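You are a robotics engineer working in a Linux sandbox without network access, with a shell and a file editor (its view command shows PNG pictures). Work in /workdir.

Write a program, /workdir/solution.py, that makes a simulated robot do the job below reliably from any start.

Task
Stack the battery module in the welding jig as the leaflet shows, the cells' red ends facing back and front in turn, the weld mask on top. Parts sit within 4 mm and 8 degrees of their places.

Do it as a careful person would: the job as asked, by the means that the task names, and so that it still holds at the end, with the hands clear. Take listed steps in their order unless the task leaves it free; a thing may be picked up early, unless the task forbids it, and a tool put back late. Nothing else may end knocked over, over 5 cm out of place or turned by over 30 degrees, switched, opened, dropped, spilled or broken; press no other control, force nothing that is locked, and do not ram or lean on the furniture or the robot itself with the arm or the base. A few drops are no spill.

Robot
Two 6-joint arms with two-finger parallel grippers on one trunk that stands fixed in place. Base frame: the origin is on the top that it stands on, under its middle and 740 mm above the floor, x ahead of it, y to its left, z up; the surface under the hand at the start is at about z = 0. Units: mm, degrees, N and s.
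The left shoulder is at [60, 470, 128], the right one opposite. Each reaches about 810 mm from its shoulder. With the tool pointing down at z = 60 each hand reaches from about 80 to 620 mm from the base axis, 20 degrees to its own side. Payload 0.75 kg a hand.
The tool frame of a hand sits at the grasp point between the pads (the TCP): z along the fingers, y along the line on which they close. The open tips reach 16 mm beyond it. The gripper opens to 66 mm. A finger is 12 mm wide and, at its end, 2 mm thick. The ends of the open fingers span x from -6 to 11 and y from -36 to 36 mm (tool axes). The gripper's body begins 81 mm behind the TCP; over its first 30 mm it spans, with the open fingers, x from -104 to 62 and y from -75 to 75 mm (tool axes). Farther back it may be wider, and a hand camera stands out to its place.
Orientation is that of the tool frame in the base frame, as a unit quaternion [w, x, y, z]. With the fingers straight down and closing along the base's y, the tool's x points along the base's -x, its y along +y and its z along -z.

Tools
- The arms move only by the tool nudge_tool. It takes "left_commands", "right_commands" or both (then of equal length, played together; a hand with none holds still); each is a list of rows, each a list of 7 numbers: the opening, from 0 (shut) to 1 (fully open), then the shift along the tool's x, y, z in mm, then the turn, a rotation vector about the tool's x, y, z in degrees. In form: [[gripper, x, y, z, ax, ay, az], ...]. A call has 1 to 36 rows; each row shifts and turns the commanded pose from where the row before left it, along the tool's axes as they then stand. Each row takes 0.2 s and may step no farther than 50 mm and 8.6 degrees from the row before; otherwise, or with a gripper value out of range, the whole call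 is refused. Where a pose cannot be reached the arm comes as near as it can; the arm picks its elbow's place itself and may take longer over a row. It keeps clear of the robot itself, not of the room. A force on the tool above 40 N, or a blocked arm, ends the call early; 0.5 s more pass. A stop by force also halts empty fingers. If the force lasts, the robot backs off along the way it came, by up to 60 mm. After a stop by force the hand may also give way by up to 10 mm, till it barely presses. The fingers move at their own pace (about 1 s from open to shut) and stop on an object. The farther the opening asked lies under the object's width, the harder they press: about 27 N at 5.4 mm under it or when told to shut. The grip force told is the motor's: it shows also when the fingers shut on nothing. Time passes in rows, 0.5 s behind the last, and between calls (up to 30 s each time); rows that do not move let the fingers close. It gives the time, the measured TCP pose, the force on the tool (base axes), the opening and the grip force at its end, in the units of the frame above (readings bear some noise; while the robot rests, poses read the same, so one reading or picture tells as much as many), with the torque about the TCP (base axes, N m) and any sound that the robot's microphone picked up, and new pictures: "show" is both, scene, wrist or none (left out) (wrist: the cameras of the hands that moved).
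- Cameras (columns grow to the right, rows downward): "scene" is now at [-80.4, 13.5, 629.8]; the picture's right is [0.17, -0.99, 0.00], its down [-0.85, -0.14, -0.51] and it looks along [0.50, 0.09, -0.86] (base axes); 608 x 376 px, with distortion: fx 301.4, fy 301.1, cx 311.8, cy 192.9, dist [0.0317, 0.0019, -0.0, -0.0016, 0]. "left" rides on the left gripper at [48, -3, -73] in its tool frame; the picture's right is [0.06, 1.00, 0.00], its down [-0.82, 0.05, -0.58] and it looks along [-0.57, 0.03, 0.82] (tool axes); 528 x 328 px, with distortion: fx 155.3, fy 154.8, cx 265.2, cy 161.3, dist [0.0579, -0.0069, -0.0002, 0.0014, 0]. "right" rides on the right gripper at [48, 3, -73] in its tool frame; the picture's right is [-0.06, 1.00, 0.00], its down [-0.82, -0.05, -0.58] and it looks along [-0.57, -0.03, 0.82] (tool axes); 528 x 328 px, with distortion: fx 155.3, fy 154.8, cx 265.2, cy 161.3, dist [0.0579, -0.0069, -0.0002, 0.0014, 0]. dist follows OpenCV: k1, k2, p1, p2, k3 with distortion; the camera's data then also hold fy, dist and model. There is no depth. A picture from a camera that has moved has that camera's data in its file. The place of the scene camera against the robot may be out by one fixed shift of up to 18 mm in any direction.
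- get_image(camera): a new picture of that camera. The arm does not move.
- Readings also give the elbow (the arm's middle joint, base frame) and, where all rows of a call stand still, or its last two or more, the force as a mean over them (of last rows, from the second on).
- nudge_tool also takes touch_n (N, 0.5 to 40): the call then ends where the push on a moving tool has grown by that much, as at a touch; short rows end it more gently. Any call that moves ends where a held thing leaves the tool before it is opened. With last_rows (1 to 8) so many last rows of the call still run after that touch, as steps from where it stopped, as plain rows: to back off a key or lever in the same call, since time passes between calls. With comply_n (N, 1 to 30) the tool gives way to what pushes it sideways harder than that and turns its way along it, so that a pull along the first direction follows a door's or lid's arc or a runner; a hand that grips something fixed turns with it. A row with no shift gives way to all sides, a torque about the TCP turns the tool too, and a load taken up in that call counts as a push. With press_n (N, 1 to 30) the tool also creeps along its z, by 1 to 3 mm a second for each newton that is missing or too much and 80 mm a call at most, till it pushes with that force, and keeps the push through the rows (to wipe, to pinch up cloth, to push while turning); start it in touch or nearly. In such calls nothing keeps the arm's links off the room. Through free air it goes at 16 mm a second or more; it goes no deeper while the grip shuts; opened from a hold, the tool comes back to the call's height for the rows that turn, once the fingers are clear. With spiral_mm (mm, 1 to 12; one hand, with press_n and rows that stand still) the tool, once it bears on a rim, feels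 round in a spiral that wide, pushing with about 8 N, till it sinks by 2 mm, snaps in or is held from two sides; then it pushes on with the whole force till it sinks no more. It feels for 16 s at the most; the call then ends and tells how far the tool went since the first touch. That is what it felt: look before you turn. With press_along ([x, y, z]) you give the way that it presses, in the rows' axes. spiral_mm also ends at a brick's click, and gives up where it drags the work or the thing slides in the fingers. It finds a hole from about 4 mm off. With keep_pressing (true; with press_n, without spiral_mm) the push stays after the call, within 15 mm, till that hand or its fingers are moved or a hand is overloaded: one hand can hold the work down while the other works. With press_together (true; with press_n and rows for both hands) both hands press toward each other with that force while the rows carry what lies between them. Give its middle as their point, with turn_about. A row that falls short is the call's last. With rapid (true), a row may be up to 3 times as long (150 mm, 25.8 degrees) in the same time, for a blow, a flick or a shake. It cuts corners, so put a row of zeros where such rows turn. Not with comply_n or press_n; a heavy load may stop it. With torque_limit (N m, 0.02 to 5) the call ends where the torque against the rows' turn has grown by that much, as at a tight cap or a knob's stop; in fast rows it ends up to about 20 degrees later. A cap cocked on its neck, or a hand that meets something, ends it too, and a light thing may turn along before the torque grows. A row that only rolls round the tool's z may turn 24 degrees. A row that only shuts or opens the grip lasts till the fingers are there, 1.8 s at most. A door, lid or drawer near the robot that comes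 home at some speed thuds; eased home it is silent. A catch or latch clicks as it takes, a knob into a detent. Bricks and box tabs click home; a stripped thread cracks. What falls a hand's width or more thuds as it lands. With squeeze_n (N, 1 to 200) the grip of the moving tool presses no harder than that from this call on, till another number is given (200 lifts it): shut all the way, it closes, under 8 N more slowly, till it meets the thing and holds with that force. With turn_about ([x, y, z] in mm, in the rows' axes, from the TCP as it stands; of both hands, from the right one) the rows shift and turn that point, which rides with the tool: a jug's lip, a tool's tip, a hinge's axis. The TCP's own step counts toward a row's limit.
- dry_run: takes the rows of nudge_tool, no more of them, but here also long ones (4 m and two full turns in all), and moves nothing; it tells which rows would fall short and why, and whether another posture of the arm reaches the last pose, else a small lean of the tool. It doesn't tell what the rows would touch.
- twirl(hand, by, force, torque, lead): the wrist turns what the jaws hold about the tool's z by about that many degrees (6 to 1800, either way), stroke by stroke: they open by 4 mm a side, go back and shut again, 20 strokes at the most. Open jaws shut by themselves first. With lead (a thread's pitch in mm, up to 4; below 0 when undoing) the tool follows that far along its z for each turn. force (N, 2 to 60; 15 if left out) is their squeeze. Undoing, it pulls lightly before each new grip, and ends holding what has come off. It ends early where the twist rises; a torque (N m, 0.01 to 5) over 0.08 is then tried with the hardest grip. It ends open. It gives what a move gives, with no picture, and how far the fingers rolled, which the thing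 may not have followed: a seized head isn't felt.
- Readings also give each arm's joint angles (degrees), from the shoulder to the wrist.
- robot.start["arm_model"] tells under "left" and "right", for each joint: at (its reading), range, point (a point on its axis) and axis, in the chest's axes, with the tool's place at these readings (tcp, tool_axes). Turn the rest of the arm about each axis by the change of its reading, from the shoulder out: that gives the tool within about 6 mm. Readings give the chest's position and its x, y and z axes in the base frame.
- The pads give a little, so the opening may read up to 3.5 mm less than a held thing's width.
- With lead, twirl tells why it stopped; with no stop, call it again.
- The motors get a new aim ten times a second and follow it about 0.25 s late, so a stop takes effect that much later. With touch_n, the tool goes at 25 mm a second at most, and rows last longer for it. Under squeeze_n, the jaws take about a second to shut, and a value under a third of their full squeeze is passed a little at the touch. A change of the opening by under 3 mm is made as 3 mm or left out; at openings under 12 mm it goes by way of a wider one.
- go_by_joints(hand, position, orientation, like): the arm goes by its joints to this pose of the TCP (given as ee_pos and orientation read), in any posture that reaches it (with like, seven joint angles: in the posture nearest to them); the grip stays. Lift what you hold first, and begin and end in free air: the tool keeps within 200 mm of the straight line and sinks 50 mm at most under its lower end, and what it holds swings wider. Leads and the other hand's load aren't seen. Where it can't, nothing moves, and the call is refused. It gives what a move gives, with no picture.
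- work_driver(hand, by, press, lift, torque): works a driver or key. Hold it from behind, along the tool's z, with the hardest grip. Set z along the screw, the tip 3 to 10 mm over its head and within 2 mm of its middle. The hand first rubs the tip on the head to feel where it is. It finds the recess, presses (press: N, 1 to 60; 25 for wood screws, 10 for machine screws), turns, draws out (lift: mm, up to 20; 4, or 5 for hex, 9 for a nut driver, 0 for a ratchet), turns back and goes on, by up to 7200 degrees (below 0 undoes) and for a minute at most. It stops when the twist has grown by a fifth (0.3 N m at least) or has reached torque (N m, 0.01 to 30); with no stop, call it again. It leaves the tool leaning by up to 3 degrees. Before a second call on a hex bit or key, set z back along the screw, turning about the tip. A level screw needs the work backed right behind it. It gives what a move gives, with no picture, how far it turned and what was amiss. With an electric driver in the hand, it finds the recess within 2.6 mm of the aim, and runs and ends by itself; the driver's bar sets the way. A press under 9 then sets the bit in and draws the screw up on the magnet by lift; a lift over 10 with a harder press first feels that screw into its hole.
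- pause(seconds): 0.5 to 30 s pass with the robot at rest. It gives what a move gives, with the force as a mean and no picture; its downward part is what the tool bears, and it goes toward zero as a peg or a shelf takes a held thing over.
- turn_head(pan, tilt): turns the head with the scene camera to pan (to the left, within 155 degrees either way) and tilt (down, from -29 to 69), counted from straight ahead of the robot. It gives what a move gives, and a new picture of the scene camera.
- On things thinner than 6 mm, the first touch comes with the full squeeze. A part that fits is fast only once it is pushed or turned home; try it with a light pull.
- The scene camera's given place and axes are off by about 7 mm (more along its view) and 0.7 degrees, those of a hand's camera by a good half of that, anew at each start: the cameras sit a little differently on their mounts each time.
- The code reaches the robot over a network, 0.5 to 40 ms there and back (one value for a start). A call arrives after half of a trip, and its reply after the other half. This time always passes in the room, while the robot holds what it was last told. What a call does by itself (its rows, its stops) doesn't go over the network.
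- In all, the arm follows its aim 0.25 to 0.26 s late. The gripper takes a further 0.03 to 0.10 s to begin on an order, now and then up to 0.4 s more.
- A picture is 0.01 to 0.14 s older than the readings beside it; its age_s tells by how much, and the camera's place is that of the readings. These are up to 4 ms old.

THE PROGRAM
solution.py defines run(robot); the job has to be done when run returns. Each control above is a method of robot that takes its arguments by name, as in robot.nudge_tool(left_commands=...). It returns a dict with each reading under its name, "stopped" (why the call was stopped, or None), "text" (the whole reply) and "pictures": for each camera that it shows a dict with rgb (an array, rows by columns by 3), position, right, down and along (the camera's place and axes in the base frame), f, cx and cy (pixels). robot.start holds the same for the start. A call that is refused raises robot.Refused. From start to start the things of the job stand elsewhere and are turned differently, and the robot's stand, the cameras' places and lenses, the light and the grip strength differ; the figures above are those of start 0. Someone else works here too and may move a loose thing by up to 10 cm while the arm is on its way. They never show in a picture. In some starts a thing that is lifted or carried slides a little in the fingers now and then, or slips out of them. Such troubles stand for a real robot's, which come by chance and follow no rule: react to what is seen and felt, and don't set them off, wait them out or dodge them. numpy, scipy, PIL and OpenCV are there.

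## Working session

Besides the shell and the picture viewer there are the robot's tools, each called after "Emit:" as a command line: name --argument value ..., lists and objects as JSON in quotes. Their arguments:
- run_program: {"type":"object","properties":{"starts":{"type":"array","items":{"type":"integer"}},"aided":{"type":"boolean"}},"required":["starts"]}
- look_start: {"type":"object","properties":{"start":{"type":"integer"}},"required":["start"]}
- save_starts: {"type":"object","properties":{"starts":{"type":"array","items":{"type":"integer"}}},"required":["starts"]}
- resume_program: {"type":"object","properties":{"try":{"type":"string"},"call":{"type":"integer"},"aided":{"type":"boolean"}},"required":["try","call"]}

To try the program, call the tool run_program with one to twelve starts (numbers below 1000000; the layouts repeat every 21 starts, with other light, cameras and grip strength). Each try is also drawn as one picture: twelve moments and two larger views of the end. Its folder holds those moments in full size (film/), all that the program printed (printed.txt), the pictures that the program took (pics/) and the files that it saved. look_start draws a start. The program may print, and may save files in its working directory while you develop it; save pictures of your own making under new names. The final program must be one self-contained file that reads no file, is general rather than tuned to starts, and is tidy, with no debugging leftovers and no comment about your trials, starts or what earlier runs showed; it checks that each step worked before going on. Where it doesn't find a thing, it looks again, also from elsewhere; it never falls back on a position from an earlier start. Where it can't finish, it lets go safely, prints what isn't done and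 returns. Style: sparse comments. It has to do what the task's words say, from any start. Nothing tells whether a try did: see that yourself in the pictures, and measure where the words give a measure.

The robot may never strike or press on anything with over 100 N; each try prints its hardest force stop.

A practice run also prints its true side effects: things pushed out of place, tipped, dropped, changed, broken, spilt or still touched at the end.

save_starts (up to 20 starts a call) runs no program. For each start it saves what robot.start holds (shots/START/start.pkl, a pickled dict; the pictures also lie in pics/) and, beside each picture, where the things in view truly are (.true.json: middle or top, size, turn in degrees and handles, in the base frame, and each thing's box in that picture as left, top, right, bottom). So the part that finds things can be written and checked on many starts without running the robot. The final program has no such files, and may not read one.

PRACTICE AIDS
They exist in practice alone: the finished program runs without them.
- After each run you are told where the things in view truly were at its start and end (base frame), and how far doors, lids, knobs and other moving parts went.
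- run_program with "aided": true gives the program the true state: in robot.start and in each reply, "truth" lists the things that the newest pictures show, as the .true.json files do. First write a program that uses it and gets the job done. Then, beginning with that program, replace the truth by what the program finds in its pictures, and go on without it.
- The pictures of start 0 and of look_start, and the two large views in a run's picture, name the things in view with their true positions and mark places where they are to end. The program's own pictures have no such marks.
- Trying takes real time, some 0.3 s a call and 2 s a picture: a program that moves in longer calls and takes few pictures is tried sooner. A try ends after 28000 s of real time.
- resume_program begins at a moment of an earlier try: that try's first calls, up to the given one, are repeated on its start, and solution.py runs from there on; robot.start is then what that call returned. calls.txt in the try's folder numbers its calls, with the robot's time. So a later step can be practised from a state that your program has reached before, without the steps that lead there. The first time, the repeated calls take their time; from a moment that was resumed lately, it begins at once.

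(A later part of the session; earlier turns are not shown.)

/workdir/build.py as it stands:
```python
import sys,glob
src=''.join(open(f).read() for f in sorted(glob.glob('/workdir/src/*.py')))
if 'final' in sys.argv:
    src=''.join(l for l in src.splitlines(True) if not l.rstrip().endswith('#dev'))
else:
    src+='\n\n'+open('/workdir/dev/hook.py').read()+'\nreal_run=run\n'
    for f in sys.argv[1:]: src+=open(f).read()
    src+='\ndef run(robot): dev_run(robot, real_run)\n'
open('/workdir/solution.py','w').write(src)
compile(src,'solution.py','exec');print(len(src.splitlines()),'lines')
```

```bash
cd /workdir; python build.py; cat dev/sum.sh; cat src/f_arm.py
```

```text
2108 lines
# sum.sh prefix : troubles per run
for d in /workdir/runs/$1*; do echo "== $(basename $d) first carry at $(grep -m1 ' carry ' $d/notes.txt | cut -d' ' -f1), carries $(grep -c ' carry ' $d/notes.txt), re-entries $(grep ' entry ' $d/notes.txt | awk '$4>0' | wc -l), seats $(grep -c ' seat ' $d/notes.txt)"
grep -E "TROUBLE|shifted|Error|placed .* False" $d/notes.txt | sed -E 's/  +/ /g; s/\[ /[/g; s/ \]/]/g; s/TROUBLE/T/' | cut -c1-${W:-75} | awk '{printf "%s | ",$0} END{print ""}'; done


# ---------------------------------------------------------------- arms and head

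MOUNT = {'left': pose([48, -3, -72.5], rot([-28.0, -26.4, 83.63])), 'right': pose([48, 3, -73], rot([-26.85, -28.5, 90.22]))}
SLACK = spread([.5, .5, .6, .2, .2, .15])
OPEN = 66.0
BAND = np.array([.27, .75, .2, .1, .08, .28])
SAG = np.array([0, .18, 0, 0, 0, 0])
FINGER_OUTLINE = np.array([[10, 1.5, 15.9], [10, 0, 16.6], [-.2, -.6, 15], [-22.6, 5.5, -51.5], [-22, 70, -55],
                           [20, 70, -45], [21.5, 36, -35], [19.8, 23.4, -34.4]])


class Trouble(Exception):
    """A step did not go as planned."""


class Unreached(Trouble):
    """The arm stopped short of its goal without touching anything."""


class Missing(Trouble):
    def __init__(self, thing):
        super().__init__(f'the {thing.kind} is not where it should be')
        self.thing = thing


def finger_shape(width):
    s = Shape(2.0)
    for e in (-1, 1):
        for a, b, out, step in (((10, 1.5, 15.9), (18.4, 20.1, -26.8), (1, 0, 0), 2), ((8, -.1, 16.3), (1.8, -.4, 15.3), (0, 0, 1), 1),
                                ((.6, -.4, 16.1), (-20.3, 4.9, -44.8), (-1, 0, 0), 2), ((6.2, 7.4, -55.2), (17.9, 7.65, -55.1), (0, 0, 1), 1),
                                ((12.4, 6.3, -43.9), (20.2, 7.3, -52.3), (-1, 0, 0), 1), ((8.5, 5.5, -29.9), (11.2, 5.9, -41.6), (-1, 0, 0), 1)):
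            a, b = ((np.array(p) + [0, width / 2, 0]) * [1, e, 1] for p in (a, b))
            s.line(a, b, out, DARK, trim=1, step=step)
    return s.done()


def hand_balls(width):
    """Fingers, cameras, body and wrist as balls (x, y, z, radius) in the tool's frame."""
    balls = [(x, e * (width / 2 + y), 16 - u, 0) for u in range(0, 53, 4) for e in (-1, 1)
             for x in np.linspace(-.335 * u, 10 + .195 * u, 3) for y in np.linspace(.09 * u, 2 + .43 * u, 2 + u // 20)]
    balls += [(x, e * (width / 2 + 17), z, 12) for x in (-12, 10) for z in (-48, -62, -76) for e in (-1, 1)]
    balls += [(x, y, z, r) for x, z, r in ((52, -78, 16), (-99, -132, 23)) for y in (-12, 12)]
    balls += [(x, y, z, 13) for x in np.linspace(-91, 49, 8) for y in np.linspace(-62, 62, 7) for z in (-94, -112)]
    balls += [(x, y, -135, 22) for x in (-18, 18) for y in (-85, -60, 60, 85)]
    return np.array(balls + [(0, 0, -150, 55), (0, 0, -205, 50)], float)


WIDE_HAND = hand_balls(OPEN)


class Arm:
    """An arm with its camera. Its poses are the readings, corrected by what the camera has shown."""

    def __init__(self, robot, hand, belief):
        self.robot, self.hand, self.belief = robot, hand, belief
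        self.chain = Chain(robot.start['arm_model'][hand], np.array(robot.start['chest position'], float))
        self.shoulder = self.chain.point[1]
        self.offset, self.flex, self.slack, self.mount = ((hand, k) for k in ('offset', 'flex', 'slack', 'mount'))
        belief.set(self.mount, MOUNT[hand], spread([2.5, 2.5, 4, .3, .3, .3]))
        belief.set(self.offset, np.zeros(6), spread([1, 1, 1.3, 2.2, 2, 2.2]))
        belief.set(self.flex, np.array([0, 0, 0, .3, .4, .4]), spread([0, .04, .08, .3, .3, .3]))
        belief.set(self.slack, np.zeros(6), SLACK)
        self.read(robot.start)
        self.pictured, self.opening, self.parked, self.touching = self.q, OPEN, False, False
        self.held = self.grip = None
        # A sliding joint trails its command by its band of friction, on the side it came from.
        self.band, self.side, self.command = BAND.copy(), np.zeros(6), self.q

    def read(self, reply):
        w, x, y, z = reply[self.hand + '_orientation']
        T = pose(reply[self.hand + '_ee_pos'], Rotation.from_quat([x, y, z, w]).as_matrix())
        q = np.array(reply[self.hand + '_joint angles'], float)[JOINTS]
        T[:3, :3] = rigid(T[:3, :3] + self.chain.fk(q)[:3, :3])
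        fine = self.chain.solve(T, q)
        self.q = q if fine is None else fine
        self.width = reply[self.hand + '_gripper_width']

    def error(self, q):
        return self.belief[self.offset] + self.belief[self.flex] * self.chain.torque(q)

    def tool(self, q=None):
        q = self.q if q is None else q
        return self.chain.fk(q + self.error(q)) @ twist(self.belief[self.slack])

    def joints_for(self, T, near=None):
        q = self.chain.ik(T @ inv(twist(self.belief[self.slack])), near)
        if q is not None:
            q = q - self.error(q - self.belief[self.offset])
            return q if (q > self.chain.low - 1).all() and (q < self.chain.high + 1).all() and q[2] > 13 else None

    def view(self, pic):
        view = View(pic)
        view.call = len(CALLS)  #dev
        view.source, view.q, view.width, view.mount = self, self.q, self.width, self.belief[self.mount]
        way = untwist(inv(self.chain.fk(self.pictured)) @ self.chain.fk(self.q))
        self.belief.fade(self.slack, np.exp(-norm(way[:3]) / 250 - norm(way[3:]) / 90 - .01), SLACK)
        self.pictured = self.q
        for e in (-1, 1):
            X = (FINGER_OUTLINE + [0, self.width / 2, 0]) * [1, e, 1]
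            X = np.concatenate([np.linspace(a, b, 12) for a, b in zip(X, np.roll(X, -1, 0))])
            uv = view.project(apply(inv(view.mount), X))
            cv2.fillPoly(view.hidden, [np.round(uv).astype(np.int32)], 1)
        view.hidden = cv2.dilate(view.hidden, np.ones((5, 5)))
        view.hidden[int(view.c[1] + .3 * view.f[1]):] = 1
        view.T = self.camera(view)[0]
        return view

    def camera(self, view):
        """The camera's pose, and how it hangs on the estimated errors."""
        J = self.chain.jacobian(view.q + self.error(view.q))[1]
        A = adjoint(inv(self.belief[self.mount]))
        return self.tool(view.q) @ self.belief[self.mount], [
            (self.offset, A @ J), (self.flex, A @ J * self.chain.torque(view.q)), (self.slack, A), (self.mount, np.eye(6))]

    def rows(self, commands):
        poses = [self.chain.fk(q) for q in (self.command, *commands)]
        return [[self.opening / OPEN, *map(float, untwist(inv(a) @ b))] for a, b in zip(poses, poses[1:])]

    def refused(self, joints):
        """Which of these joint positions the robot would stop short of."""
        rows = self.rows([*np.linspace(self.command, joints[0], 5)[1:], *joints])
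        try:
            short = re.search(r'fall short: row ([\d, ]+)', self.robot.dry_run(**{self.hand + '_commands': rows})['text'])
        except self.robot.Refused:
            short = None
        return np.isin(np.arange(len(joints)) + 5, [int(n) for n in re.findall(r'\d+', short[1])] if short else [])

    def send(self, commands, **options):
        parts = [int(max(norm(row[1:4]) / 45, norm(row[4:]) / 7.8)) + 2 for row in self.rows(commands)]
        commands = [q for a, b, n in zip((self.command, *commands), commands, parts) for q in np.linspace(a, b, n)[1:]]
        rows = self.rows(commands)
        for i in range(0, len(rows), 36):
            try:
                reply = self.robot.nudge_tool(**{self.hand + '_commands': rows[i:i + 36]}, **options)
            except self.robot.Refused as refusal:
                raise Trouble(f'a move was refused: {refusal}')
            self.read(reply)
            self.command = commands[min(i + 36, len(rows)) - 1]
            note_arm(self)  #dev
            why = reply['stopped'] or next((key for key in reply if 'out of reach' in key), None)
            if why:
                self.command, self.side, self.touching = self.q, np.zeros(6), False
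                raise (Trouble if reply['stopped'] else Unreached)(f'the {self.hand} arm stopped: {why}')
        return reply

    def look(self):
        return self.view(self.send([self.command], show='wrist')['pictures'][self.hand])

    def set_opening(self, opening):
        self.opening = opening
        self.send([self.command] * 2)

    def aim(self):
        return self.command - self.side * self.band

    def follow(self, path):
        """Moves through joint positions, a row for each, leading each joint by its friction."""
        commands, last = [], self.aim()
        for q in path:
            moved = np.abs(q - last) > .04
            self.side, last = np.where(moved, np.sign(q - last), self.side), np.where(moved, q, last)
            commands.append(q + self.side * self.band)
        self.send(commands)

    def rebase(self):
        """In free air, what lies between command and arm is sag; moves then count from where the arm is."""
        if not self.touching:
            self.command = self.q + self.side * self.band

    def travel(self, nodes, speed=30.0):
        """Moves through the nodes at up to `speed` mm a row, starting and ending gently."""
        self.rebase()
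        fine = [self.aim()]
        for q in nodes:
            fine += list(np.linspace(fine[-1], q, int(np.abs(q - fine[-1]).max() / 2) + 2)[1:])
        fine, poses = np.array(fine), [self.chain.fk(q) for q in fine]
        steps = np.array([untwist(inv(a) @ b) for a, b in zip(poses, poses[1:])])
        rows = np.r_[0, np.cumsum(np.maximum(norm(steps[:, :3], 1) / speed, norm(steps[:, 3:], 1) / (.2 * speed)) + 1e-9)]
        pace = np.ones(1)
        while pace.sum() < rows[-1]:
            k = np.arange(len(pace) + 1)
            pace = np.minimum(1, np.minimum(.3 + .35 * k, .15 + .3 * k[::-1]))
        at = np.cumsum(pace) / pace.sum() * rows[-1]
        path = np.array([np.interp(at, rows, column) for column in fine.T]).T
        self.follow([q - SAG * (self.chain.torque(q) - self.chain.torque(fine[0])) for q in path])

    def line(self, start, goal):
        """Joint positions along the straight line between two poses."""
        shift, turn = goal[:3, 3] - start[:3, 3], rotvec(goal[:3, :3] @ start[:3, :3].T)
        nodes = [self.q]
        for s in np.linspace(0, 1, int(norm(shift) / 8 + norm(turn) / 4) + 2)[1:]:
            nodes.append(self.joints_for(pose(start[:3, 3] + s * shift, rot(s * turn) @ start[:3, :3]), nodes[-1]))
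            if nodes[-1] is None:
                raise Unreached('a pose is out of reach')
        return nodes[1:]

    def move(self, goal, speed=14.0):
        self.travel(self.line(self.tool(self.aim() if self.touching else self.q), goal), speed)

    def rise(self, height):
        """Goes straight up, or as far as the arm reaches; returns how far."""
        here = self.tool()
        for h in np.arange(height, 1, -3):
            if self.joints_for(raised(here, h), self.q) is not None:
                with contextlib.suppress(Unreached):
                    self.move(raised(here, h), 8)
                break
        return self.tool()[2, 3] - here[2, 3]

    def miss(self, goal, point):
        here = self.tool()
        return np.r_[apply(goal, point) - apply(here, point), rotvec(goal[:3, :3] @ here[:3, :3].T)]

    def effect(self, point):
        """How the joints shift a point of the tool and turn it, in the base's axes."""
        T, J = self.chain.jacobian(self.q + self.error(self.q))
        return np.kron(np.eye(2), T[:3, :3]) @ adjoint(pose(-np.asarray(point))) @ J

    def settle(self, goal, point=TIPS, across=.6, height=1.2, turn=.7, tries=8):
        """Brings a point of the tool to its place in the goal pose, always coming down on it with the shoulder."""
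        limit = np.array([across, across, height, turn, turn, turn])
        self.rebase()
        for attempt in range(tries):
            miss, J = self.miss(goal, point) / limit, self.effect(point) / limit[:, None]
            note('    try', attempt, miss * limit)  #dev
            if np.abs(miss).max() < 1:
                return True
            best = np.inf
            for used in ([1, 2, 4], [0, 1, 2, 4], [1, 2, 4, 5], [0, 1, 2, 4, 5], [0, 1, 2, 3, 4, 5], [0], [5], [0, 5], [0, 3, 5]):
                dq = np.zeros(6)
                dq[used] = np.linalg.lstsq(J[:, used], miss, rcond=None)[0]
                cost = (np.maximum(np.abs(miss - J @ dq) - .5, 0) ** 2).sum() + .03 * len(used) + .1 * (3 in used)
                if cost < best:
                    best, step = cost, dq * (.7 if attempt else 1)
            before, side, aim = self.q, self.side, self.aim() + step
            hop = np.array([0, .55, 0, 0, 0, 0]) if step[1] and step[1] < .4 else 0
            self.follow([aim - hop] * 2 + [aim - hop / 2, aim] if np.any(hop) else np.linspace(self.aim(), aim, 3)[1:])
            self.band += .15 * (step - self.q + before) * self.side * (self.side * side < 0) * [1, 1, 0, 0, 0, 1]
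            self.band = np.clip(self.band, .5 * BAND, 1.5 * BAND)
        return np.abs(self.miss(goal, point) / limit).max() < 1

    def plunge(self, depth, point):
        """A short, quick move straight down, with no joint turning back."""
        J = self.effect(point)
        step = np.linalg.solve(J, [0, 0, -depth, 0, 0, 0])
        least = .035 * depth
        if step[1] < least:
            step[:] = 0
            step[1] = least
            step[[2, 4]] = np.linalg.lstsq(J[:3, [2, 4]], [0, 0, -depth] - least * J[:3, 1], rcond=None)[0]
        self.touching = True
        self.follow([self.aim() + step])

    def relax(self):
        """Takes the command back to where the arm is, so that it presses on nothing."""
        self.side, self.touching = np.zeros(6), False
        self.send(np.linspace(self.command, self.q, 4)[1:])


class Head:
    def __init__(self, robot, belief):
        self.robot, self.belief = robot, belief

    def look(self, pan=0.0, tilt=58.0):
        view = View(self.robot.turn_head(pan=pan, tilt=tilt)['pictures']['scene'])
        self.belief.set(self, view.T, spread([10, 10, 12, .6, .6, .6]))
        view.source = self
        view.call = len(CALLS)  #dev
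        return view

    def camera(self, view):
        return self.belief[self], [(self, np.eye(6))]
```

Emit:
run_program --starts '[31,33,43,45,46,47,48,49,50,51,53,55]'

```text
start 31: the program ran to its end; ended at 1683 s after 1381 calls; force stops 2, the hardest at 50 N; side effects: mod mask is still touched; picture: runs/027_start31/film.png
truly, at the start (base frame, mm): small battery cell middle [312.0, 336.0, 65.0], turned -81.0 degrees; small battery cell middle [323.0, 275.0, 65.0], turned -81.0 degrees; small battery cell middle [333.0, 214.0, 65.0], turned -81.0 degrees; small battery cell middle [415.0, 353.0, 65.0], turned -81.0 degrees; small battery cell middle [425.0, 292.0, 65.0], turned -81.0 degrees; small battery cell middle [435.0, 231.0, 65.0], turned -81.0 degrees; insulating plate middle [390.0, -199.0, 57.0], turned -87.0 degrees; insulating plate middle [392.0, -235.0, 57.0], turned -87.0 degrees; insulating plate middle [393.0, -271.0, 57.0], turned -87.0 degrees; insulating plate middle [395.0, -307.0, 57.0], turned -87.0 degrees; insulating plate middle [397.0, -343.0, 57.0], turned -87.0 degrees; link carrier middle [189.0, -308.0, 7.0], turned -10.0 degrees; cell link middle [364.0, 52.0, 8.0], turned -104.0 degrees; cell link middle [86.0, -169.0, 8.0], turned 58.0 degrees; cell link middle [426.0, 65.0, 8.0], turned -35.0 degrees; cell link middle [433.0, -463.0, 8.0], turned 40.0 degrees
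truly, at the end (base frame, mm): small battery cell middle [248.0, 50.0, 72.0], turned -90.0 degrees; small battery cell middle [248.0, -13.0, 72.0], turned -90.0 degrees; small battery cell middle [248.0, -78.0, 72.0], turned -90.0 degrees; small battery cell middle [248.0, 19.0, 72.0], turned 90.0 degrees; small battery cell middle [248.0, -47.0, 72.0], turned 90.0 degrees; small battery cell middle [248.0, -110.0, 72.0], turned 90.0 degrees; insulating plate middle [248.0, -94.0, 63.0], turned -90.0 degrees; insulating plate middle [248.0, -62.0, 63.0], turned -90.0 degrees; insulating plate middle [248.0, -30.0, 63.0], turned -90.0 degrees; insulating plate middle [248.0, 3.0, 63.0], turned -90.0 degrees; insulating plate middle [248.0, 34.0, 63.0], turned 90.0 degrees; link carrier middle [247.0, -30.0, 127.0], turned -90.0 degrees; cell link middle [229.0, 3.0, 132.0], turned -89.0 degrees; cell link middle [266.0, -95.0, 132.0], turned 90.0 degrees; cell link middle [72.0, -45.0, 8.0], turned -47.0 degrees; cell link middle [266.0, -30.0, 132.0], turned 91.0 degrees
Stopped because the mask cannot be put down. Not placed: mask.
While withdrawing, the mask cannot be put down.
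calls 1381 wall 1839 cpu 183

start 33: the program ran to its end; ended at 1406 s after 1269 calls; force stops 0; side effects: none; picture: runs/027_start33/film.png
truly, at the start (base frame, mm): small battery cell middle [337.0, 312.0, 65.0], turned -91.0 degrees; small battery cell middle [336.0, 250.0, 65.0], turned -91.0 degrees; small battery cell middle [335.0, 188.0, 65.0], turned -91.0 degrees; small battery cell middle [441.0, 311.0, 65.0], turned -91.0 degrees; small battery cell middle [440.0, 249.0, 65.0], turned -91.0 degrees; small battery cell middle [439.0, 187.0, 65.0], turned -91.0 degrees; insulating plate middle [366.0, -181.0, 57.0], turned -85.0 degrees; insulating plate middle [369.0, -217.0, 57.0], turned -85.0 degrees; insulating plate middle [372.0, -253.0, 57.0], turned -85.0 degrees; insulating plate middle [375.0, -289.0, 57.0], turned -85.0 degrees; insulating plate middle [378.0, -325.0, 57.0], turned -85.0 degrees; link carrier middle [63.0, -252.0, 7.0], turned 117.0 degrees; cell link middle [355.0, -432.0, 8.0], turned 165.0 degrees; cell link middle [464.0, -411.0, 8.0], turned 176.0 degrees; cell link middle [457.0, -117.0, 8.0], turned -121.0 degrees; cell link middle [357.0, -66.0, 8.0], turned -157.0 degrees
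truly, at the end (base frame, mm): small battery cell middle [248.0, 51.0, 72.0], turned -90.0 degrees; small battery cell middle [248.0, -15.0, 72.0], turned -90.0 degrees; small battery cell middle [248.0, -79.0, 72.0], turned -90.0 degrees; small battery cell middle [248.0, 19.0, 72.0], turned 90.0 degrees; small battery cell middle [248.0, -46.0, 72.0], turned 90.0 degrees; small battery cell middle [248.0, -111.0, 72.0], turned 90.0 degrees; insulating plate middle [249.0, -94.0, 63.0], turned -90.0 degrees; insulating plate middle [249.0, -62.0, 63.0], turned -90.0 degrees; insulating plate middle [248.0, -30.0, 63.0], turned -90.0 degrees; insulating plate middle [248.0, 3.0, 63.0], turned -90.0 degrees; insulating plate middle [248.0, 34.0, 63.0], turned 90.0 degrees; link carrier middle [248.0, -30.0, 127.0], turned -90.0 degrees; cell link middle [230.0, 2.0, 132.0], turned -90.0 degrees; cell link middle [231.0, -62.0, 132.0], turned 90.0 degrees; black end lug middle [230.0, 67.0, 132.0], turned -90.0 degrees; red end lug middle [230.0, -127.0, 132.0], turned -90.0 degrees
calls 1269 wall 1534 cpu 127

start 43: the program ran to its end; ended at 1004 s after 660 calls; force stops 0; side effects: mod carrier is still touched; picture: runs/027_start43/film.png
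truly, at the start (base frame, mm): small battery cell middle [281.0, 269.0, 65.0], turned -89.0 degrees; small battery cell middle [282.0, 207.0, 65.0], turned -89.0 degrees; small battery cell middle [283.0, 145.0, 65.0], turned -89.0 degrees; small battery cell middle [385.0, 271.0, 65.0], turned -89.0 degrees; small battery cell middle [386.0, 209.0, 65.0], turned -89.0 degrees; small battery cell middle [387.0, 147.0, 65.0], turned -89.0 degrees; insulating plate middle [286.0, -350.0, 57.0], turned -78.0 degrees; insulating plate middle [294.0, -386.0, 57.0], turned -78.0 degrees; insulating plate middle [301.0, -421.0, 57.0], turned -78.0 degrees; insulating plate middle [309.0, -456.0, 57.0], turned -78.0 degrees; insulating plate middle [317.0, -491.0, 57.0], turned -78.0 degrees; link carrier middle [191.0, -376.0, 7.0], turned -91.0 degrees; cell link middle [386.0, -35.0, 8.0], turned -144.0 degrees; cell link middle [342.0, -172.0, 8.0], turned -67.0 degrees; cell link middle [503.0, -391.0, 8.0], turned -136.0 degrees; cell link middle [110.0, -357.0, 8.0], turned 158.0 degrees
truly, at the end (base frame, mm): small battery cell middle [198.0, 1.0, 72.0], turned -90.0 degrees; small battery cell middle [198.0, -63.0, 72.0], turned -90.0 degrees; small battery cell middle [199.0, -31.0, 72.0], turned 90.0 degrees; small battery cell middle [199.0, -128.0, 72.0], turned -90.0 degrees; small battery cell middle [198.0, -96.0, 72.0], turned 90.0 degrees; small battery cell middle [199.0, -161.0, 72.0], turned 90.0 degrees; insulating plate middle [197.0, -112.0, 63.0], turned -90.0 degrees; insulating plate middle [198.0, -48.0, 63.0], turned -90.0 degrees; insulating plate middle [199.0, -15.0, 63.0], turned -90.0 degrees; insulating plate middle [198.0,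 -80.0, 63.0], turned -90.0 degrees; insulating plate middle [199.0, -144.0, 63.0], turned -90.0 degrees; link carrier middle [319.0, -472.0, 284.0], turned 179.0 degrees; cell link middle [386.0, -35.0, 8.0], turned -144.0 degrees; cell link middle [342.0, -172.0, 8.0], turned -67.0 degrees; cell link middle [503.0, -391.0, 8.0], turned -136.0 degrees; cell link middle [110.0, -357.0, 8.0], turned 158.0 degrees
Stopped because the carrier cannot be put down. Not placed: carrier, link, link, link, link, link, black link, red link, mask.
While withdrawing, the carrier cannot be put down.
calls 660 wall 1065 cpu 104

start 45: the program ran to its end; ended at 1431 s after 976 calls; force stops 0; side effects: none; picture: runs/027_start45/film.png
truly, at the start (base frame, mm): small battery cell middle [341.0, 406.0, 65.0], turned -93.0 degrees; small battery cell middle [338.0, 344.0, 65.0], turned -93.0 degrees; small battery cell middle [334.0, 282.0, 65.0], turned -93.0 degrees; small battery cell middle [445.0, 400.0, 65.0], turned -93.0 degrees; small battery cell middle [442.0, 338.0, 65.0], turned -93.0 degrees; small battery cell middle [438.0, 276.0, 65.0], turned -93.0 degrees; insulating plate middle [402.0, -177.0, 57.0], turned -88.0 degrees; insulating plate middle [403.0, -213.0, 57.0], turned -88.0 degrees; insulating plate middle [405.0, -249.0, 57.0], turned -88.0 degrees; insulating plate middle [406.0, -285.0, 57.0], turned -88.0 degrees; insulating plate middle [408.0, -321.0, 57.0], turned -88.0 degrees; link carrier middle [201.0, -285.0, 7.0], turned -91.0 degrees; cell link middle [488.0, -261.0, 8.0], turned -132.0 degrees; cell link middle [33.0, -178.0, 8.0], turned -73.0 degrees; cell link middle [316.0, -309.0, 8.0], turned 180.0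 degrees; cell link middle [377.0, -16.0, 8.0], turned -33.0 degrees
truly, at the end (base frame, mm): small battery cell middle [248.0, 100.0, 72.0], turned -90.0 degrees; small battery cell middle [248.0, 36.0, 72.0], turned -90.0 degrees; small battery cell middle [248.0, -29.0, 72.0], turned -90.0 degrees; small battery cell middle [248.0, 69.0, 72.0], turned 90.0 degrees; small battery cell middle [248.0, 5.0, 72.0], turned 90.0 degrees; small battery cell middle [249.0, -60.0, 72.0], turned 90.0 degrees; insulating plate middle [248.0, 52.0, 63.0], turned -90.0 degrees; insulating plate middle [247.0, 85.0, 63.0], turned -90.0 degrees; link carrier middle [248.0, 20.0, 127.0], turned -90.0 degrees; cell link middle [230.0, -12.0, 132.0], turned 90.0 degrees; cell link middle [266.0, -44.0, 132.0], turned -90.0 degrees; cell link middle [230.0, 52.0, 132.0], turned -90.0 degrees; black end lug middle [231.0, 116.0, 132.0], turned -90.0 degrees; red end lug middle [230.0, -78.0, 132.0], turned -90.0 degrees; weld mask middle [248.0, 19.0, 148.0], turned 90.0 degrees; foam cell tray middle [387.0, 342.0, 11.0], turned -93.0 degrees
calls 976 wall 1405 cpu 106

start 46: the program ran to its end; ended at 1635 s after 1374 calls; force stops 0; side effects: none; picture: runs/027_start46/film.png
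truly, at the start (base frame, mm): small battery cell middle [334.0, 304.0, 65.0], turned -102.0 degrees; small battery cell middle [321.0, 243.0, 65.0], turned -102.0 degrees; small battery cell middle [308.0, 183.0, 65.0], turned -102.0 degrees; small battery cell middle [436.0, 282.0, 65.0], turned -102.0 degrees; small battery cell middle [423.0, 221.0, 65.0], turned -102.0 degrees; small battery cell middle [410.0, 161.0, 65.0], turned -102.0 degrees; insulating plate middle [347.0, -229.0, 57.0], turned -79.0 degrees; insulating plate middle [354.0, -264.0, 57.0], turned -79.0 degrees; insulating plate middle [361.0, -300.0, 57.0], turned -79.0 degrees; insulating plate middle [368.0, -335.0, 57.0], turned -79.0 degrees; insulating plate middle [375.0, -370.0, 57.0], turned -79.0 degrees; link carrier middle [228.0, -343.0, 7.0], turned -92.0 degrees; cell link middle [455.0, -431.0, 8.0], turned -22.0 degrees; cell link middle [126.0, -231.0, 8.0], turned 127.0 degrees; cell link middle [282.0, -511.0, 8.0], turned 31.0 degrees; cell link middle [136.0, -53.0, 8.0], turned 89.0 degrees
truly, at the end (base frame, mm): small battery cell middle [248.0, 50.0, 72.0], turned -90.0 degrees; small battery cell middle [248.0, -14.0, 72.0], turned -90.0 degrees; small battery cell middle [248.0, -78.0, 72.0], turned -90.0 degrees; small battery cell middle [248.0, 19.0, 72.0], turned 90.0 degrees; small battery cell middle [248.0, -47.0, 72.0], turned 90.0 degrees; small battery cell middle [249.0, -111.0, 72.0], turned 90.0 degrees; insulating plate middle [248.0, -94.0, 63.0], turned -90.0 degrees; insulating plate middle [248.0, -62.0, 63.0], turned -90.0 degrees; insulating plate middle [248.0, -30.0, 63.0], turned -90.0 degrees; insulating plate middle [249.0,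 2.0, 63.0], turned -90.0 degrees; insulating plate middle [248.0, 35.0, 63.0], turned 90.0 degrees; link carrier middle [248.0, -30.0, 127.0], turned -90.0 degrees; cell link middle [231.0, -63.0, 132.0], turned 90.0 degrees; cell link middle [231.0, 3.0, 132.0], turned -90.0 degrees; black end lug middle [230.0, 66.0, 132.0], turned -90.0 degrees; red end lug middle [230.0, -126.0, 132.0], turned 90.0 degrees
calls 1374 wall 1610 cpu 130

start 47: the program ran to its end; ended at 1613 s after 1071 calls; force stops 0; side effects: none; picture: runs/027_start47/film.png
truly, at the start (base frame, mm): small battery cell middle [341.0, 343.0, 65.0], turned -93.0 degrees; small battery cell middle [337.0, 281.0, 65.0], turned -93.0 degrees; small battery cell middle [333.0, 219.0, 65.0], turned -93.0 degrees; small battery cell middle [445.0, 337.0, 65.0], turned -93.0 degrees; small battery cell middle [441.0, 275.0, 65.0], turned -93.0 degrees; small battery cell middle [437.0, 213.0, 65.0], turned -93.0 degrees; insulating plate middle [397.0, -176.0, 57.0], turned -90.0 degrees; insulating plate middle [397.0, -212.0, 57.0], turned -90.0 degrees; insulating plate middle [397.0, -248.0, 57.0], turned -90.0 degrees; insulating plate middle [397.0, -284.0, 57.0], turned -90.0 degrees; insulating plate middle [397.0, -320.0, 57.0], turned -90.0 degrees; link carrier middle [113.0, -260.0, 7.0], turned -85.0 degrees; cell link middle [442.0, 50.0, 8.0], turned 142.0 degrees; cell link middle [132.0, 114.0, 8.0], turned -99.0 degrees; cell link middle [382.0, -35.0, 8.0], turned 141.0 degrees; cell link middle [418.0, -102.0, 8.0], turned -51.0 degrees
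truly, at the end (base frame, mm): small battery cell middle [248.0, 101.0, 72.0], turned -90.0 degrees; small battery cell middle [248.0, 37.0, 72.0], turned -90.0 degrees; small battery cell middle [248.0, -29.0, 72.0], turned -90.0 degrees; small battery cell middle [247.0, 69.0, 72.0], turned 90.0 degrees; small battery cell middle [248.0, 5.0, 72.0], turned 90.0 degrees; small battery cell middle [248.0, -61.0, 72.0], turned 90.0 degrees; insulating plate middle [247.0, -44.0, 63.0], turned -90.0 degrees; insulating plate middle [248.0, -12.0, 63.0], turned -90.0 degrees; insulating plate middle [248.0, 52.0, 63.0], turned 90.0 degrees; insulating plate middle [248.0, 85.0, 63.0], turned -90.0 degrees; link carrier middle [248.0, 21.0, 127.0], turned -90.0 degrees; cell link middle [230.0, 54.0, 132.0], turned -90.0 degrees; cell link middle [267.0, -43.0, 132.0], turned 90.0 degrees; cell link middle [230.0, -12.0, 132.0], turned -90.0 degrees; black end lug middle [230.0, 116.0, 132.0], turned -90.0 degrees; red end lug middle [231.0, -76.0, 132.0], turned 91.0 degrees
calls 1071 wall 1575 cpu 149

start 48: the program ran to its end; ended at 1599 s after 1147 calls; force stops 0; side effects: none; picture: runs/027_start48/film.png
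truly, at the start (base frame, mm): small battery cell middle [318.0, 310.0, 65.0], turned -85.0 degrees; small battery cell middle [323.0, 249.0, 65.0], turned -85.0 degrees; small battery cell middle [328.0, 187.0, 65.0], turned -85.0 degrees; small battery cell middle [421.0, 319.0, 65.0], turned -85.0 degrees; small battery cell middle [427.0, 258.0, 65.0], turned -85.0 degrees; small battery cell middle [432.0, 196.0, 65.0], turned -85.0 degrees; insulating plate middle [408.0, -236.0, 57.0], turned -77.0 degrees; insulating plate middle [416.0, -271.0, 57.0], turned -77.0 degrees; insulating plate middle [423.0, -306.0, 57.0], turned -77.0 degrees; insulating plate middle [431.0, -341.0, 57.0], turned -77.0 degrees; insulating plate middle [439.0, -376.0, 57.0], turned -77.0 degrees; link carrier middle [61.0, -275.0, 7.0], turned 88.0 degrees; cell link middle [146.0, -80.0, 8.0], turned -151.0 degrees; cell link middle [383.0, -18.0, 8.0], turned -57.0 degrees; cell link middle [345.0, -135.0, 8.0], turned -80.0 degrees; cell link middle [354.0, -552.0, 8.0], turned -128.0 degrees
truly, at the end (base frame, mm): small battery cell middle [248.0, 51.0, 72.0], turned -90.0 degrees; small battery cell middle [249.0, -14.0, 72.0], turned -90.0 degrees; small battery cell middle [248.0, -78.0, 72.0], turned -90.0 degrees; small battery cell middle [248.0, 18.0, 72.0], turned 90.0 degrees; small battery cell middle [248.0, -46.0, 72.0], turned 91.0 degrees; small battery cell middle [248.0, -110.0, 72.0], turned 89.0 degrees; insulating plate middle [248.0, -94.0, 63.0], turned -90.0 degrees; insulating plate middle [248.0, -62.0, 63.0], turned -90.0 degrees; insulating plate middle [248.0, -30.0, 63.0], turned -90.0 degrees; insulating plate middle [247.0, 34.0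, 63.0], turned 90.0 degrees; link carrier middle [249.0, -30.0, 127.0], turned -90.0 degrees; cell link middle [230.0, -62.0, 132.0], turned 90.0 degrees; cell link middle [231.0, 2.0, 132.0], turned 90.0 degrees; black end lug middle [231.0, 67.0, 132.0], turned -90.0 degrees; red end lug middle [230.0, -127.0, 132.0], turned -90.0 degrees; weld mask middle [249.0, -30.0, 148.0], turned 90.0 degrees
calls 1147 wall 1531 cpu 123

start 49: the program ran to its end; ended at 2360 s after 1620 calls; force stops 0; side effects: none; picture: runs/027_start49/film.png
truly, at the start (base frame, mm): small battery cell middle [318.0, 434.0, 65.0], turned -91.0 degrees; small battery cell middle [317.0, 372.0, 65.0], turned -91.0 degrees; small battery cell middle [317.0, 310.0, 65.0], turned -91.0 degrees; small battery cell middle [422.0, 433.0, 65.0], turned -91.0 degrees; small battery cell middle [421.0, 371.0, 65.0], turned -91.0 degrees; small battery cell middle [421.0, 309.0, 65.0], turned -91.0 degrees; insulating plate middle [416.0, -117.0, 57.0], turned -85.0 degrees; insulating plate middle [419.0, -152.0, 57.0], turned -85.0 degrees; insulating plate middle [422.0, -188.0, 57.0], turned -85.0 degrees; insulating plate middle [426.0, -224.0, 57.0], turned -85.0 degrees; insulating plate middle [429.0, -260.0, 57.0], turned -85.0 degrees; link carrier middle [51.0, -242.0, 7.0], turned -98.0 degrees; cell link middle [400.0, 0.0, 8.0], turned 92.0 degrees; cell link middle [375.0, -446.0, 8.0], turned 170.0 degrees; cell link middle [389.0, 80.0, 8.0], turned 148.0 degrees; cell link middle [250.0, -163.0, 8.0], turned -36.0 degrees
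truly, at the end (base frame, mm): small battery cell middle [248.0, 150.0, 72.0], turned -90.0 degrees; small battery cell middle [248.0, 87.0, 72.0], turned -90.0 degrees; small battery cell middle [248.0, 22.0, 72.0], turned -89.0 degrees; small battery cell middle [248.0, 118.0, 72.0], turned 90.0 degrees; small battery cell middle [248.0, -10.0, 72.0], turned 91.0 degrees; small battery cell middle [248.0, 55.0, 72.0], turned 90.0 degrees; insulating plate middle [248.0, 6.0, 63.0], turned -90.0 degrees; insulating plate middle [248.0, 38.0, 63.0], turned 90.0 degrees; insulating plate middle [249.0, 70.0, 63.0], turned -90.0 degrees; insulating plate middle [247.0, 102.0, 63.0], turned -90.0 degrees; insulating plate middle [248.0, 134.0, 63.0], turned -90.0 degrees; link carrier middle [248.0, 70.0, 127.0], turned 90.0 degrees; cell link middle [404.0, -1.0, 8.0], turned 92.0 degrees; cell link middle [375.0, -446.0, 8.0], turned 170.0 degrees; cell link middle [389.0, 81.0, 8.0], turned 149.0 degrees; cell link middle [250.0, -163.0, 8.0], turned -36.0 degrees
Stopped because the link does not go in. Not placed: link, link, link, link, link, black link, red link, mask.
calls 1620 wall 2348 cpu 146

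start 50: the program ran to its end; ended at 1630 s after 1085 calls; force stops 0; side effects: none; picture: runs/027_start50/film.png
truly, at the start (base frame, mm): small battery cell middle [320.0, 443.0, 65.0], turned -93.0 degrees; small battery cell middle [317.0, 381.0, 65.0], turned -93.0 degrees; small battery cell middle [314.0, 319.0, 65.0], turned -93.0 degrees; small battery cell middle [424.0, 438.0, 65.0], turned -93.0 degrees; small battery cell middle [421.0, 376.0, 65.0], turned -93.0 degrees; small battery cell middle [418.0, 314.0, 65.0], turned -93.0 degrees; insulating plate middle [362.0, -179.0, 57.0], turned -71.0 degrees; insulating plate middle [374.0, -213.0, 57.0], turned -71.0 degrees; insulating plate middle [385.0, -247.0, 57.0], turned -71.0 degrees; insulating plate middle [397.0, -281.0, 57.0], turned -71.0 degrees; insulating plate middle [409.0, -315.0, 57.0], turned -71.0 degrees; link carrier middle [213.0, -335.0, 7.0], turned 88.0 degrees; cell link middle [383.0, 76.0, 8.0], turned -180.0 degrees; cell link middle [417.0, 21.0, 8.0], turned 103.0 degrees; cell link middle [426.0, -393.0, 8.0], turned 164.0 degrees; cell link middle [357.0, -31.0, 8.0], turned 30.0 degrees
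truly, at the end (base frame, mm): small battery cell middle [248.0, 151.0, 72.0], turned -90.0 degrees; small battery cell middle [248.0, 86.0, 72.0], turned -90.0 degrees; small battery cell middle [248.0, 21.0, 72.0], turned -90.0 degrees; small battery cell middle [248.0, 117.0, 72.0], turned 90.0 degrees; small battery cell middle [248.0, 55.0, 72.0], turned 90.0 degrees; small battery cell middle [249.0, -11.0, 72.0], turned 90.0 degrees; insulating plate middle [248.0, 6.0, 63.0], turned -90.0 degrees; insulating plate middle [248.0, 38.0, 63.0], turned 90.0 degrees; insulating plate middle [248.0, 70.0, 63.0], turned -90.0 degrees; insulating plate middle [248.0, 102.0, 63.0], turned -90.0 degrees; insulating plate middle [249.0, 134.0, 63.0], turned -90.0 degrees; link carrier middle [248.0, 70.0, 127.0], turned -90.0 degrees; cell link middle [230.0, 103.0, 132.0], turned -91.0 degrees; cell link middle [231.0, 38.0, 132.0], turned 90.0 degrees; black end lug middle [229.0, 166.0, 132.0], turned -90.0 degrees; red end lug middle [229.0, -28.0, 132.0], turned -90.0 degrees
calls 1085 wall 1575 cpu 134

start 51: the program ran to its end; ended at 1347 s after 1114 calls; force stops 0; side effects: none; picture: runs/027_start51/film.png
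truly, at the start (base frame, mm): small battery cell middle [225.0, 396.0, 65.0], turned -88.0 degrees; small battery cell middle [227.0, 334.0, 65.0], turned -88.0 degrees; small battery cell middle [229.0, 272.0, 65.0], turned -88.0 degrees; small battery cell middle [329.0, 399.0, 65.0], turned -88.0 degrees; small battery cell middle [331.0, 337.0, 65.0], turned -88.0 degrees; small battery cell middle [333.0, 275.0, 65.0], turned -88.0 degrees; insulating plate middle [308.0, -212.0, 57.0], turned -90.0 degrees; insulating plate middle [308.0, -248.0, 57.0], turned -90.0 degrees; insulating plate middle [308.0, -284.0, 57.0], turned -90.0 degrees; insulating plate middle [309.0, -320.0, 57.0], turned -90.0 degrees; insulating plate middle [309.0, -356.0, 57.0], turned -90.0 degrees; link carrier middle [275.0, -476.0, 7.0], turned -12.0 degrees; cell link middle [265.0, 60.0, 8.0], turned 44.0 degrees; cell link middle [426.0, -323.0, 8.0], turned -147.0 degrees; cell link middle [212.0, -189.0, 8.0], turned 103.0 degrees; cell link middle [51.0, -201.0, 8.0], turned 102.0 degrees
truly, at the end (base frame, mm): small battery cell middle [148.0, -29.0, 72.0], turned -90.0 degrees; small battery cell middle [148.0, 5.0, 72.0], turned 90.0 degrees; small battery cell middle [149.0, 101.0, 72.0], turned -90.0 degrees; small battery cell middle [148.0, 36.0, 72.0], turned -90.0 degrees; small battery cell middle [147.0, 69.0, 72.0], turned 90.0 degrees; small battery cell middle [148.0, -60.0, 72.0], turned 90.0 degrees; insulating plate middle [147.0, 52.0, 63.0], turned -90.0 degrees; link carrier middle [148.0, 21.0, 127.0], turned -90.0 degrees; cell link middle [131.0, -12.0, 132.0], turned 90.0 degrees; red end lug middle [130.0, -75.0, 132.0], turned -90.0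 degrees; weld mask middle [148.0, 21.0, 148.0], turned 90.0 degrees; foam cell tray middle [278.0, 336.0, 11.0], turned -88.0 degrees; slotted rack middle [308.0, -285.0, 15.0], turned -90.0 degrees
calls 1114 wall 1391 cpu 117

start 53: the program ran to its end; ended at 1507 s after 1038 calls; force stops 0; side effects: none; picture: runs/027_start53/film.png
truly, at the start (base frame, mm): small battery cell middle [319.0, 343.0, 65.0], turned -86.0 degrees; small battery cell middle [324.0, 281.0, 65.0], turned -86.0 degrees; small battery cell middle [328.0, 220.0, 65.0], turned -86.0 degrees; small battery cell middle [423.0, 351.0, 65.0], turned -86.0 degrees; small battery cell middle [428.0, 289.0, 65.0], turned -86.0 degrees; small battery cell middle [432.0, 227.0, 65.0], turned -86.0 degrees; insulating plate middle [409.0, -234.0, 57.0], turned -92.0 degrees; insulating plate middle [408.0, -270.0, 57.0], turned -92.0 degrees; insulating plate middle [406.0, -306.0, 57.0], turned -92.0 degrees; insulating plate middle [405.0, -342.0, 57.0], turned -92.0 degrees; insulating plate middle [404.0, -378.0, 57.0], turned -92.0 degrees; link carrier middle [272.0, -459.0, 7.0], turned 88.0 degrees; cell link middle [336.0, -30.0, 8.0], turned 105.0 degrees; cell link middle [373.0, -154.0, 8.0], turned 58.0 degrees; cell link middle [396.0, -478.0, 8.0], turned 27.0 degrees; cell link middle [483.0, -282.0, 8.0], turned -78.0 degrees
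truly, at the end (base frame, mm): small battery cell middle [248.0, 50.0, 72.0], turned -90.0 degrees; small battery cell middle [248.0, -14.0, 72.0], turned -90.0 degrees; small battery cell middle [247.0, -78.0, 72.0], turned -90.0 degrees; small battery cell middle [248.0, 19.0, 72.0], turned 90.0 degrees; small battery cell middle [248.0, -47.0, 72.0], turned 90.0 degrees; small battery cell middle [248.0, -110.0, 72.0], turned 90.0 degrees; insulating plate middle [248.0, -94.0, 63.0], turned -90.0 degrees; insulating plate middle [249.0, -62.0, 63.0], turned -90.0 degrees; insulating plate middle [248.0, -30.0, 63.0], turned -90.0 degrees; link carrier middle [248.0, -30.0, 127.0], turned -90.0 degrees; cell link middle [231.0, 3.0, 132.0], turned 90.0 degrees; cell link middle [267.0, -94.0, 132.0], turned -89.0 degrees; cell link middle [231.0, -62.0, 132.0], turned -90.0 degrees; black end lug middle [231.0, 67.0, 132.0], turned -90.0 degrees; red end lug middle [230.0, -126.0, 132.0], turned 90.0 degrees; weld mask middle [248.0, -31.0, 148.0], turned -90.0 degrees
calls 1038 wall 1449 cpu 110

start 55: the program ran to its end; ended at 1698 s after 1192 calls; force stops 0; side effects: none; picture: runs/027_start55/film.png
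truly, at the start (base frame, mm): small battery cell middle [331.0, 413.0, 65.0], turned -92.0 degrees; small battery cell middle [329.0, 351.0, 65.0], turned -92.0 degrees; small battery cell middle [327.0, 289.0, 65.0], turned -92.0 degrees; small battery cell middle [435.0, 409.0, 65.0], turned -92.0 degrees; small battery cell middle [433.0, 347.0, 65.0], turned -92.0 degrees; small battery cell middle [431.0, 285.0, 65.0], turned -92.0 degrees; insulating plate middle [291.0, -166.0, 57.0], turned -72.0 degrees; insulating plate middle [303.0, -200.0, 57.0], turned -72.0 degrees; insulating plate middle [314.0, -234.0, 57.0], turned -72.0 degrees; insulating plate middle [325.0, -268.0, 57.0], turned -72.0 degrees; insulating plate middle [336.0, -303.0, 57.0], turned -72.0 degrees; link carrier middle [66.0, -233.0, 7.0], turned 76.0 degrees; cell link middle [392.0, 172.0, 8.0], turned 90.0 degrees; cell link middle [434.0, -344.0, 8.0], turned -155.0 degrees; cell link middle [430.0, 115.0, 8.0], turned 20.0 degrees; cell link middle [354.0, -42.0, 8.0], turned 31.0 degrees
truly, at the end (base frame, mm): small battery cell middle [248.0, 150.0, 72.0], turned -90.0 degrees; small battery cell middle [248.0, 86.0, 72.0], turned -90.0 degrees; small battery cell middle [249.0, 22.0, 72.0], turned -90.0 degrees; small battery cell middle [248.0, 119.0, 72.0], turned 90.0 degrees; small battery cell middle [248.0, 55.0, 72.0], turned 90.0 degrees; small battery cell middle [248.0, -9.0, 72.0], turned 90.0 degrees; insulating plate middle [248.0, 6.0, 63.0], turned -90.0 degrees; insulating plate middle [248.0, 38.0, 63.0], turned 90.0 degrees; insulating plate middle [248.0, 70.0, 63.0], turned -90.0 degrees; insulating plate middle [248.0, 102.0, 63.0], turned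 -90.0 degrees; insulating plate middle [248.0, 135.0, 63.0], turned -90.0 degrees; link carrier middle [248.0, 70.0, 127.0], turned -90.0 degrees; cell link middle [231.0, 38.0, 132.0], turned -90.0 degrees; cell link middle [230.0, 102.0, 132.0], turned -90.0 degrees; black end lug middle [230.0, 166.0, 132.0], turned 90.0 degrees; red end lug middle [230.0, -26.0, 132.0], turned 90.0 degrees
calls 1192 wall 1619 cpu 125
```

```bash
cd /workdir; W=70 bash dev/sum.sh 027
```

```text
== 027_start31 first carry at 46, carries 26, re-entries 3, seats 25
325 shifted cell 0.26 0.58 [0.1 0. 0.2 -0. 5.7 0.2] | 416 shifted cell 0.25 0.65 [-0.1 0.1 9.2 0.2 -0.4 -0.1] | 455 shifted cell 0.30 0.59 [0.6 0. 4.4 0.1 -2.2 0.] | 575 shifted cell 0.19 0.60 [6.1 0.1 17.1 0. -0.6 1.2] | 598 shifted cell 0.11 0.60 [0.4 0. 4.8 -0.1 -4.3 -0.6] | 655 T the carrier is not where it should be | 703 T the right arm stopped: stopped in row 6 (right hand): the held t | 770 shifted carrier 0.21 0.53 [0.1 0. 0.2 0.7 11.8 0.3] | 1118 shifted mask 0.48 0.57 [0.4 0. 1.2 -0.4 -10.5 0.4] | 1152 shifted mask 0.27 0.54 [-0.1 -0.1 0.8 0.1 -7.1 -0.3] | 1152 T a pose is out of reach | 1166 shifted mask 0.14 0.54 [1.1 0.1 6.3 0.1 13.4 1.2] | 1189 shifted mask 0.03 0.48 [4.3 -0.1 -9.2 0.2 4.7 -1.6] | 1229 shifted mask 0.46 0.55 [-0.5 0.1 1.5 -0.3 -10.3 0.1] | 1259 shifted mask 0.33 0.54 [0.6 -0.1 0.4 0. -5.8 -0.] | 1259 T a pose is out of reach | 1275 shifted mask 0.20 0.52 [9.7 -0.1 1.3 0.7 -0.7 -0.5] | 1344 shifted mask 0.11 0.63 [-2. 0. 6.8 -0. -18.7 -0.] | 1346 shifted mask 0.08 0.68 [-1.3 0.1 0.5 -0.2 -18.8 0.3] | 1361 T the mask sits askew in the fingers | 1367 shifted mask 0.08 0.63 [-6.4 -0.2 -9.1 0.5 -11.4 -0.1] | 1374 T the mask cannot be put down | 1375 T the mask cannot be put down | 1376 T the mask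 cannot be put down | 1377 T the mask cannot be put down | 
== 027_start33 first carry at 44, carries 23, re-entries 0, seats 24
65 shifted plate 0.46 0.60 [-0.2 -0.2 0.1 -0.8 0.2 -0.] | 171 shifted plate 0.55 0.64 [0.3 0.1 -0.6 0.6 -0.1 0.] | 612 shifted carrier 0.41 0.54 [-0.2 -0.1 1.1 0. -4. -0.2] | 783 T the link is not where it should be | 807 shifted link 0.52 0.68 [0.4 -0.1 3. -0. -0.9 -0.4] | 1065 shifted black link 0.34 0.71 [-0.2 0.1 2.3 -0.2 -10.5 0.1] | 
== 027_start43 first carry at 79, carries 14, re-entries 0, seats 14
116 shifted plate 0.44 0.53 [0.3 0.1 0. 0.5 1.4 0.1] | 649 shifted carrier 0.13 0.60 [0.8 0.2 1.9 -0.5 -20.8 -0.2] | 649 T a pose is out of reach | 652 T the carrier cannot be put down | 653 T the carrier cannot be put down | 654 T the carrier cannot be put down | 655 T the carrier cannot be put down | 656 T the carrier cannot be put down | 657 T the carrier cannot be put down | 
== 027_start45 first carry at 62, carries 21, re-entries 2, seats 21
173 shifted plate 0.47 0.58 [-2.4 -0. 0.6 0.1 -1.6 -0.4] | 861 shifted black link 0.34 0.55 [-1.6 0.1 3. -0.1 0.6 0.] | 
== 027_start46 first carry at 74, carries 24, re-entries 9, seats 25
957 T the right arm stopped: right hand out of reach, approached as fa | 1297 shifted mask 0.10 0.64 [-1. -0.1 17.2 -0.1 -0.8 -0.1] | 1297 T the mask hangs too low in the fingers | 1301 shifted mask 0.16 0.65 [0.2 -0. 1.7 0.6 -10.7 -0.] | 1338 shifted mask 0.43 0.51 [0.1 -0.1 0. 0.2 -2.9 0.2] | 
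== 027_start47 first carry at 57, carries 24, re-entries 1, seats 29
112 shifted plate 0.60 0.69 [-2. 0.1 0.8 -0.5 -2.5 -0.2] | 146 shifted plate 0.59 0.70 [1.6 0.1 -1.4 -0.4 3.1 0.1] | 275 shifted plate 0.46 0.55 [-3.9 0.2 3. -0. -2.6 0.4] | 338 shifted plate 0.36 0.54 [3.4 -0.1 10.6 0.6 -20.1 0.4] | 343 shifted plate 0.47 0.66 [-2.2 -0. -1. -0.5 15.3 -0.1] | 660 shifted carrier 0.33 0.51 [0.1 0. 0.3 -0.1 5.7 0.3] | 
== 027_start48 first carry at 62, carries 24, re-entries 2, seats 26
150 shifted plate 0.54 0.65 [1.2 -0.3 -0.5 -0.5 -2.7 0.4] | 160 shifted plate 0.46 0.65 [1.9 -0.1 -2.8 -0.7 1.5 -0.7] | 163 shifted plate 0.56 0.61 [-6.6 0.6 2.5 0.1 -0.5 -0.4] | 715 shifted carrier 0.16 0.59 [0.4 -0. 0.8 0.2 -12.7 -0.6] | 
== 027_start49 first carry at 52, carries 24, re-entries 58, seats 66
79 shifted plate 0.60 0.67 [0.6 0. -0.4 0.5 1. -0.] | 107 shifted plate 0.50 0.60 [0.6 -0.1 3.3 -0.4 -1.2 -0.2] | 208 shifted plate 0.56 0.65 [0.1 -0. 5.6 0. 0.5 0.] | 246 shifted plate 0.50 0.58 [1.3 -0. -0.9 -0.3 1.4 -0.3] | 311 shifted plate 0.59 0.64 [-0.5 -0.1 6.9 -0. 0.6 -0.1] | 332 shifted plate 0.57 0.68 [0.7 0.1 -0.3 0.7 -0.1 -0.] | 518 shifted cell 0.17 0.66 [-0.1 -0. 25.3 0.1 -0.2 -0.3] | 518 T the cell hangs too low in the fingers | 673 T the right arm stopped: stopped in row 6 (right hand): the held t | 863 T the link does not go in | 973 T the link does not go in | 1067 T the link does not go in | 1177 T the link does not go down | 1309 T the link does not go in | 1473 T the link does not go in | 1607 T the link does not go in | 
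== 027_start50 first carry at 58, carries 27, re-entries 1, seats 29
119 shifted plate 0.53 0.63 [-0.2 0.1 0.2 0.8 0.1 -0.1] | 177 shifted plate 0.54 0.64 [0.9 -0. -1. 0.7 0.9 0.1] | 204 shifted plate 0.65 0.69 [0.5 0.2 -0.9 0.6 2.1 0.1] | 293 shifted plate 0.54 0.60 [-0.7 0.2 3.3 -0.3 0.4 0.1] | 315 shifted plate 0.56 0.68 [-0. 0.2 -0. -1.1 0. 0.] | 329 shifted plate 0.60 0.68 [2.7 0.2 -2.3 -0.6 6.6 0.2] | 335 shifted plate 0.58 0.64 [-0.9 -0.1 1. -0.5 -1.1 -0.3] | 362 shifted plate 0.61 0.65 [1.4 0. -1.3 0.6 1.9 0.3] | 449 shifted cell 0.50 0.54 [1.1 0. -0.3 0. 1.7 0.1] | 503 shifted cell 0.21 0.58 [0.2 0. 6.5 -0.1 0.2 0.3] | 635 T the right arm stopped: stopped in row 7 (right hand): the held t | 
== 027_start51 first carry at 58, carries 21, re-entries 1, seats 21
87 shifted plate 0.53 0.65 [-0.5 -0.1 2.9 -0.1 -0.1 -0.1] | 110 shifted plate 0.51 0.64 [0.3 -0.1 -0.2 -0.9 0.4 -0.3] | 266 shifted plate 0.55 0.69 [-0.2 -0.1 5.4 0.1 -0.2 -0.] | 496 shifted cell 0.23 0.63 [0. -0. 5.9 -0. 0.1 0.] | 694 shifted carrier 0.14 0.65 [-0.2 0.1 3.9 0.3 -12.5 0.1] | 1099 shifted mask 0.18 0.44 [-0.1 -0. 5.1 0.1 -0.7 -0.1] | 
== 027_start53 first carry at 64, carries 22, re-entries 3, seats 23
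109 shifted plate 0.51 0.57 [-3.2 0.1 4.3 -0.2 1.7 0.1] | 124 shifted plate 0.55 0.66 [-0.2 -0.1 -0.1 -0.6 -0.6 -0.5] | 
== 027_start55 first carry at 62, carries 26, re-entries 2, seats 28
96 shifted plate 0.51 0.59 [0.1 -0. 0.7 0.6 0.3 -0.2] | 860 T the link is not where it should be | 
```

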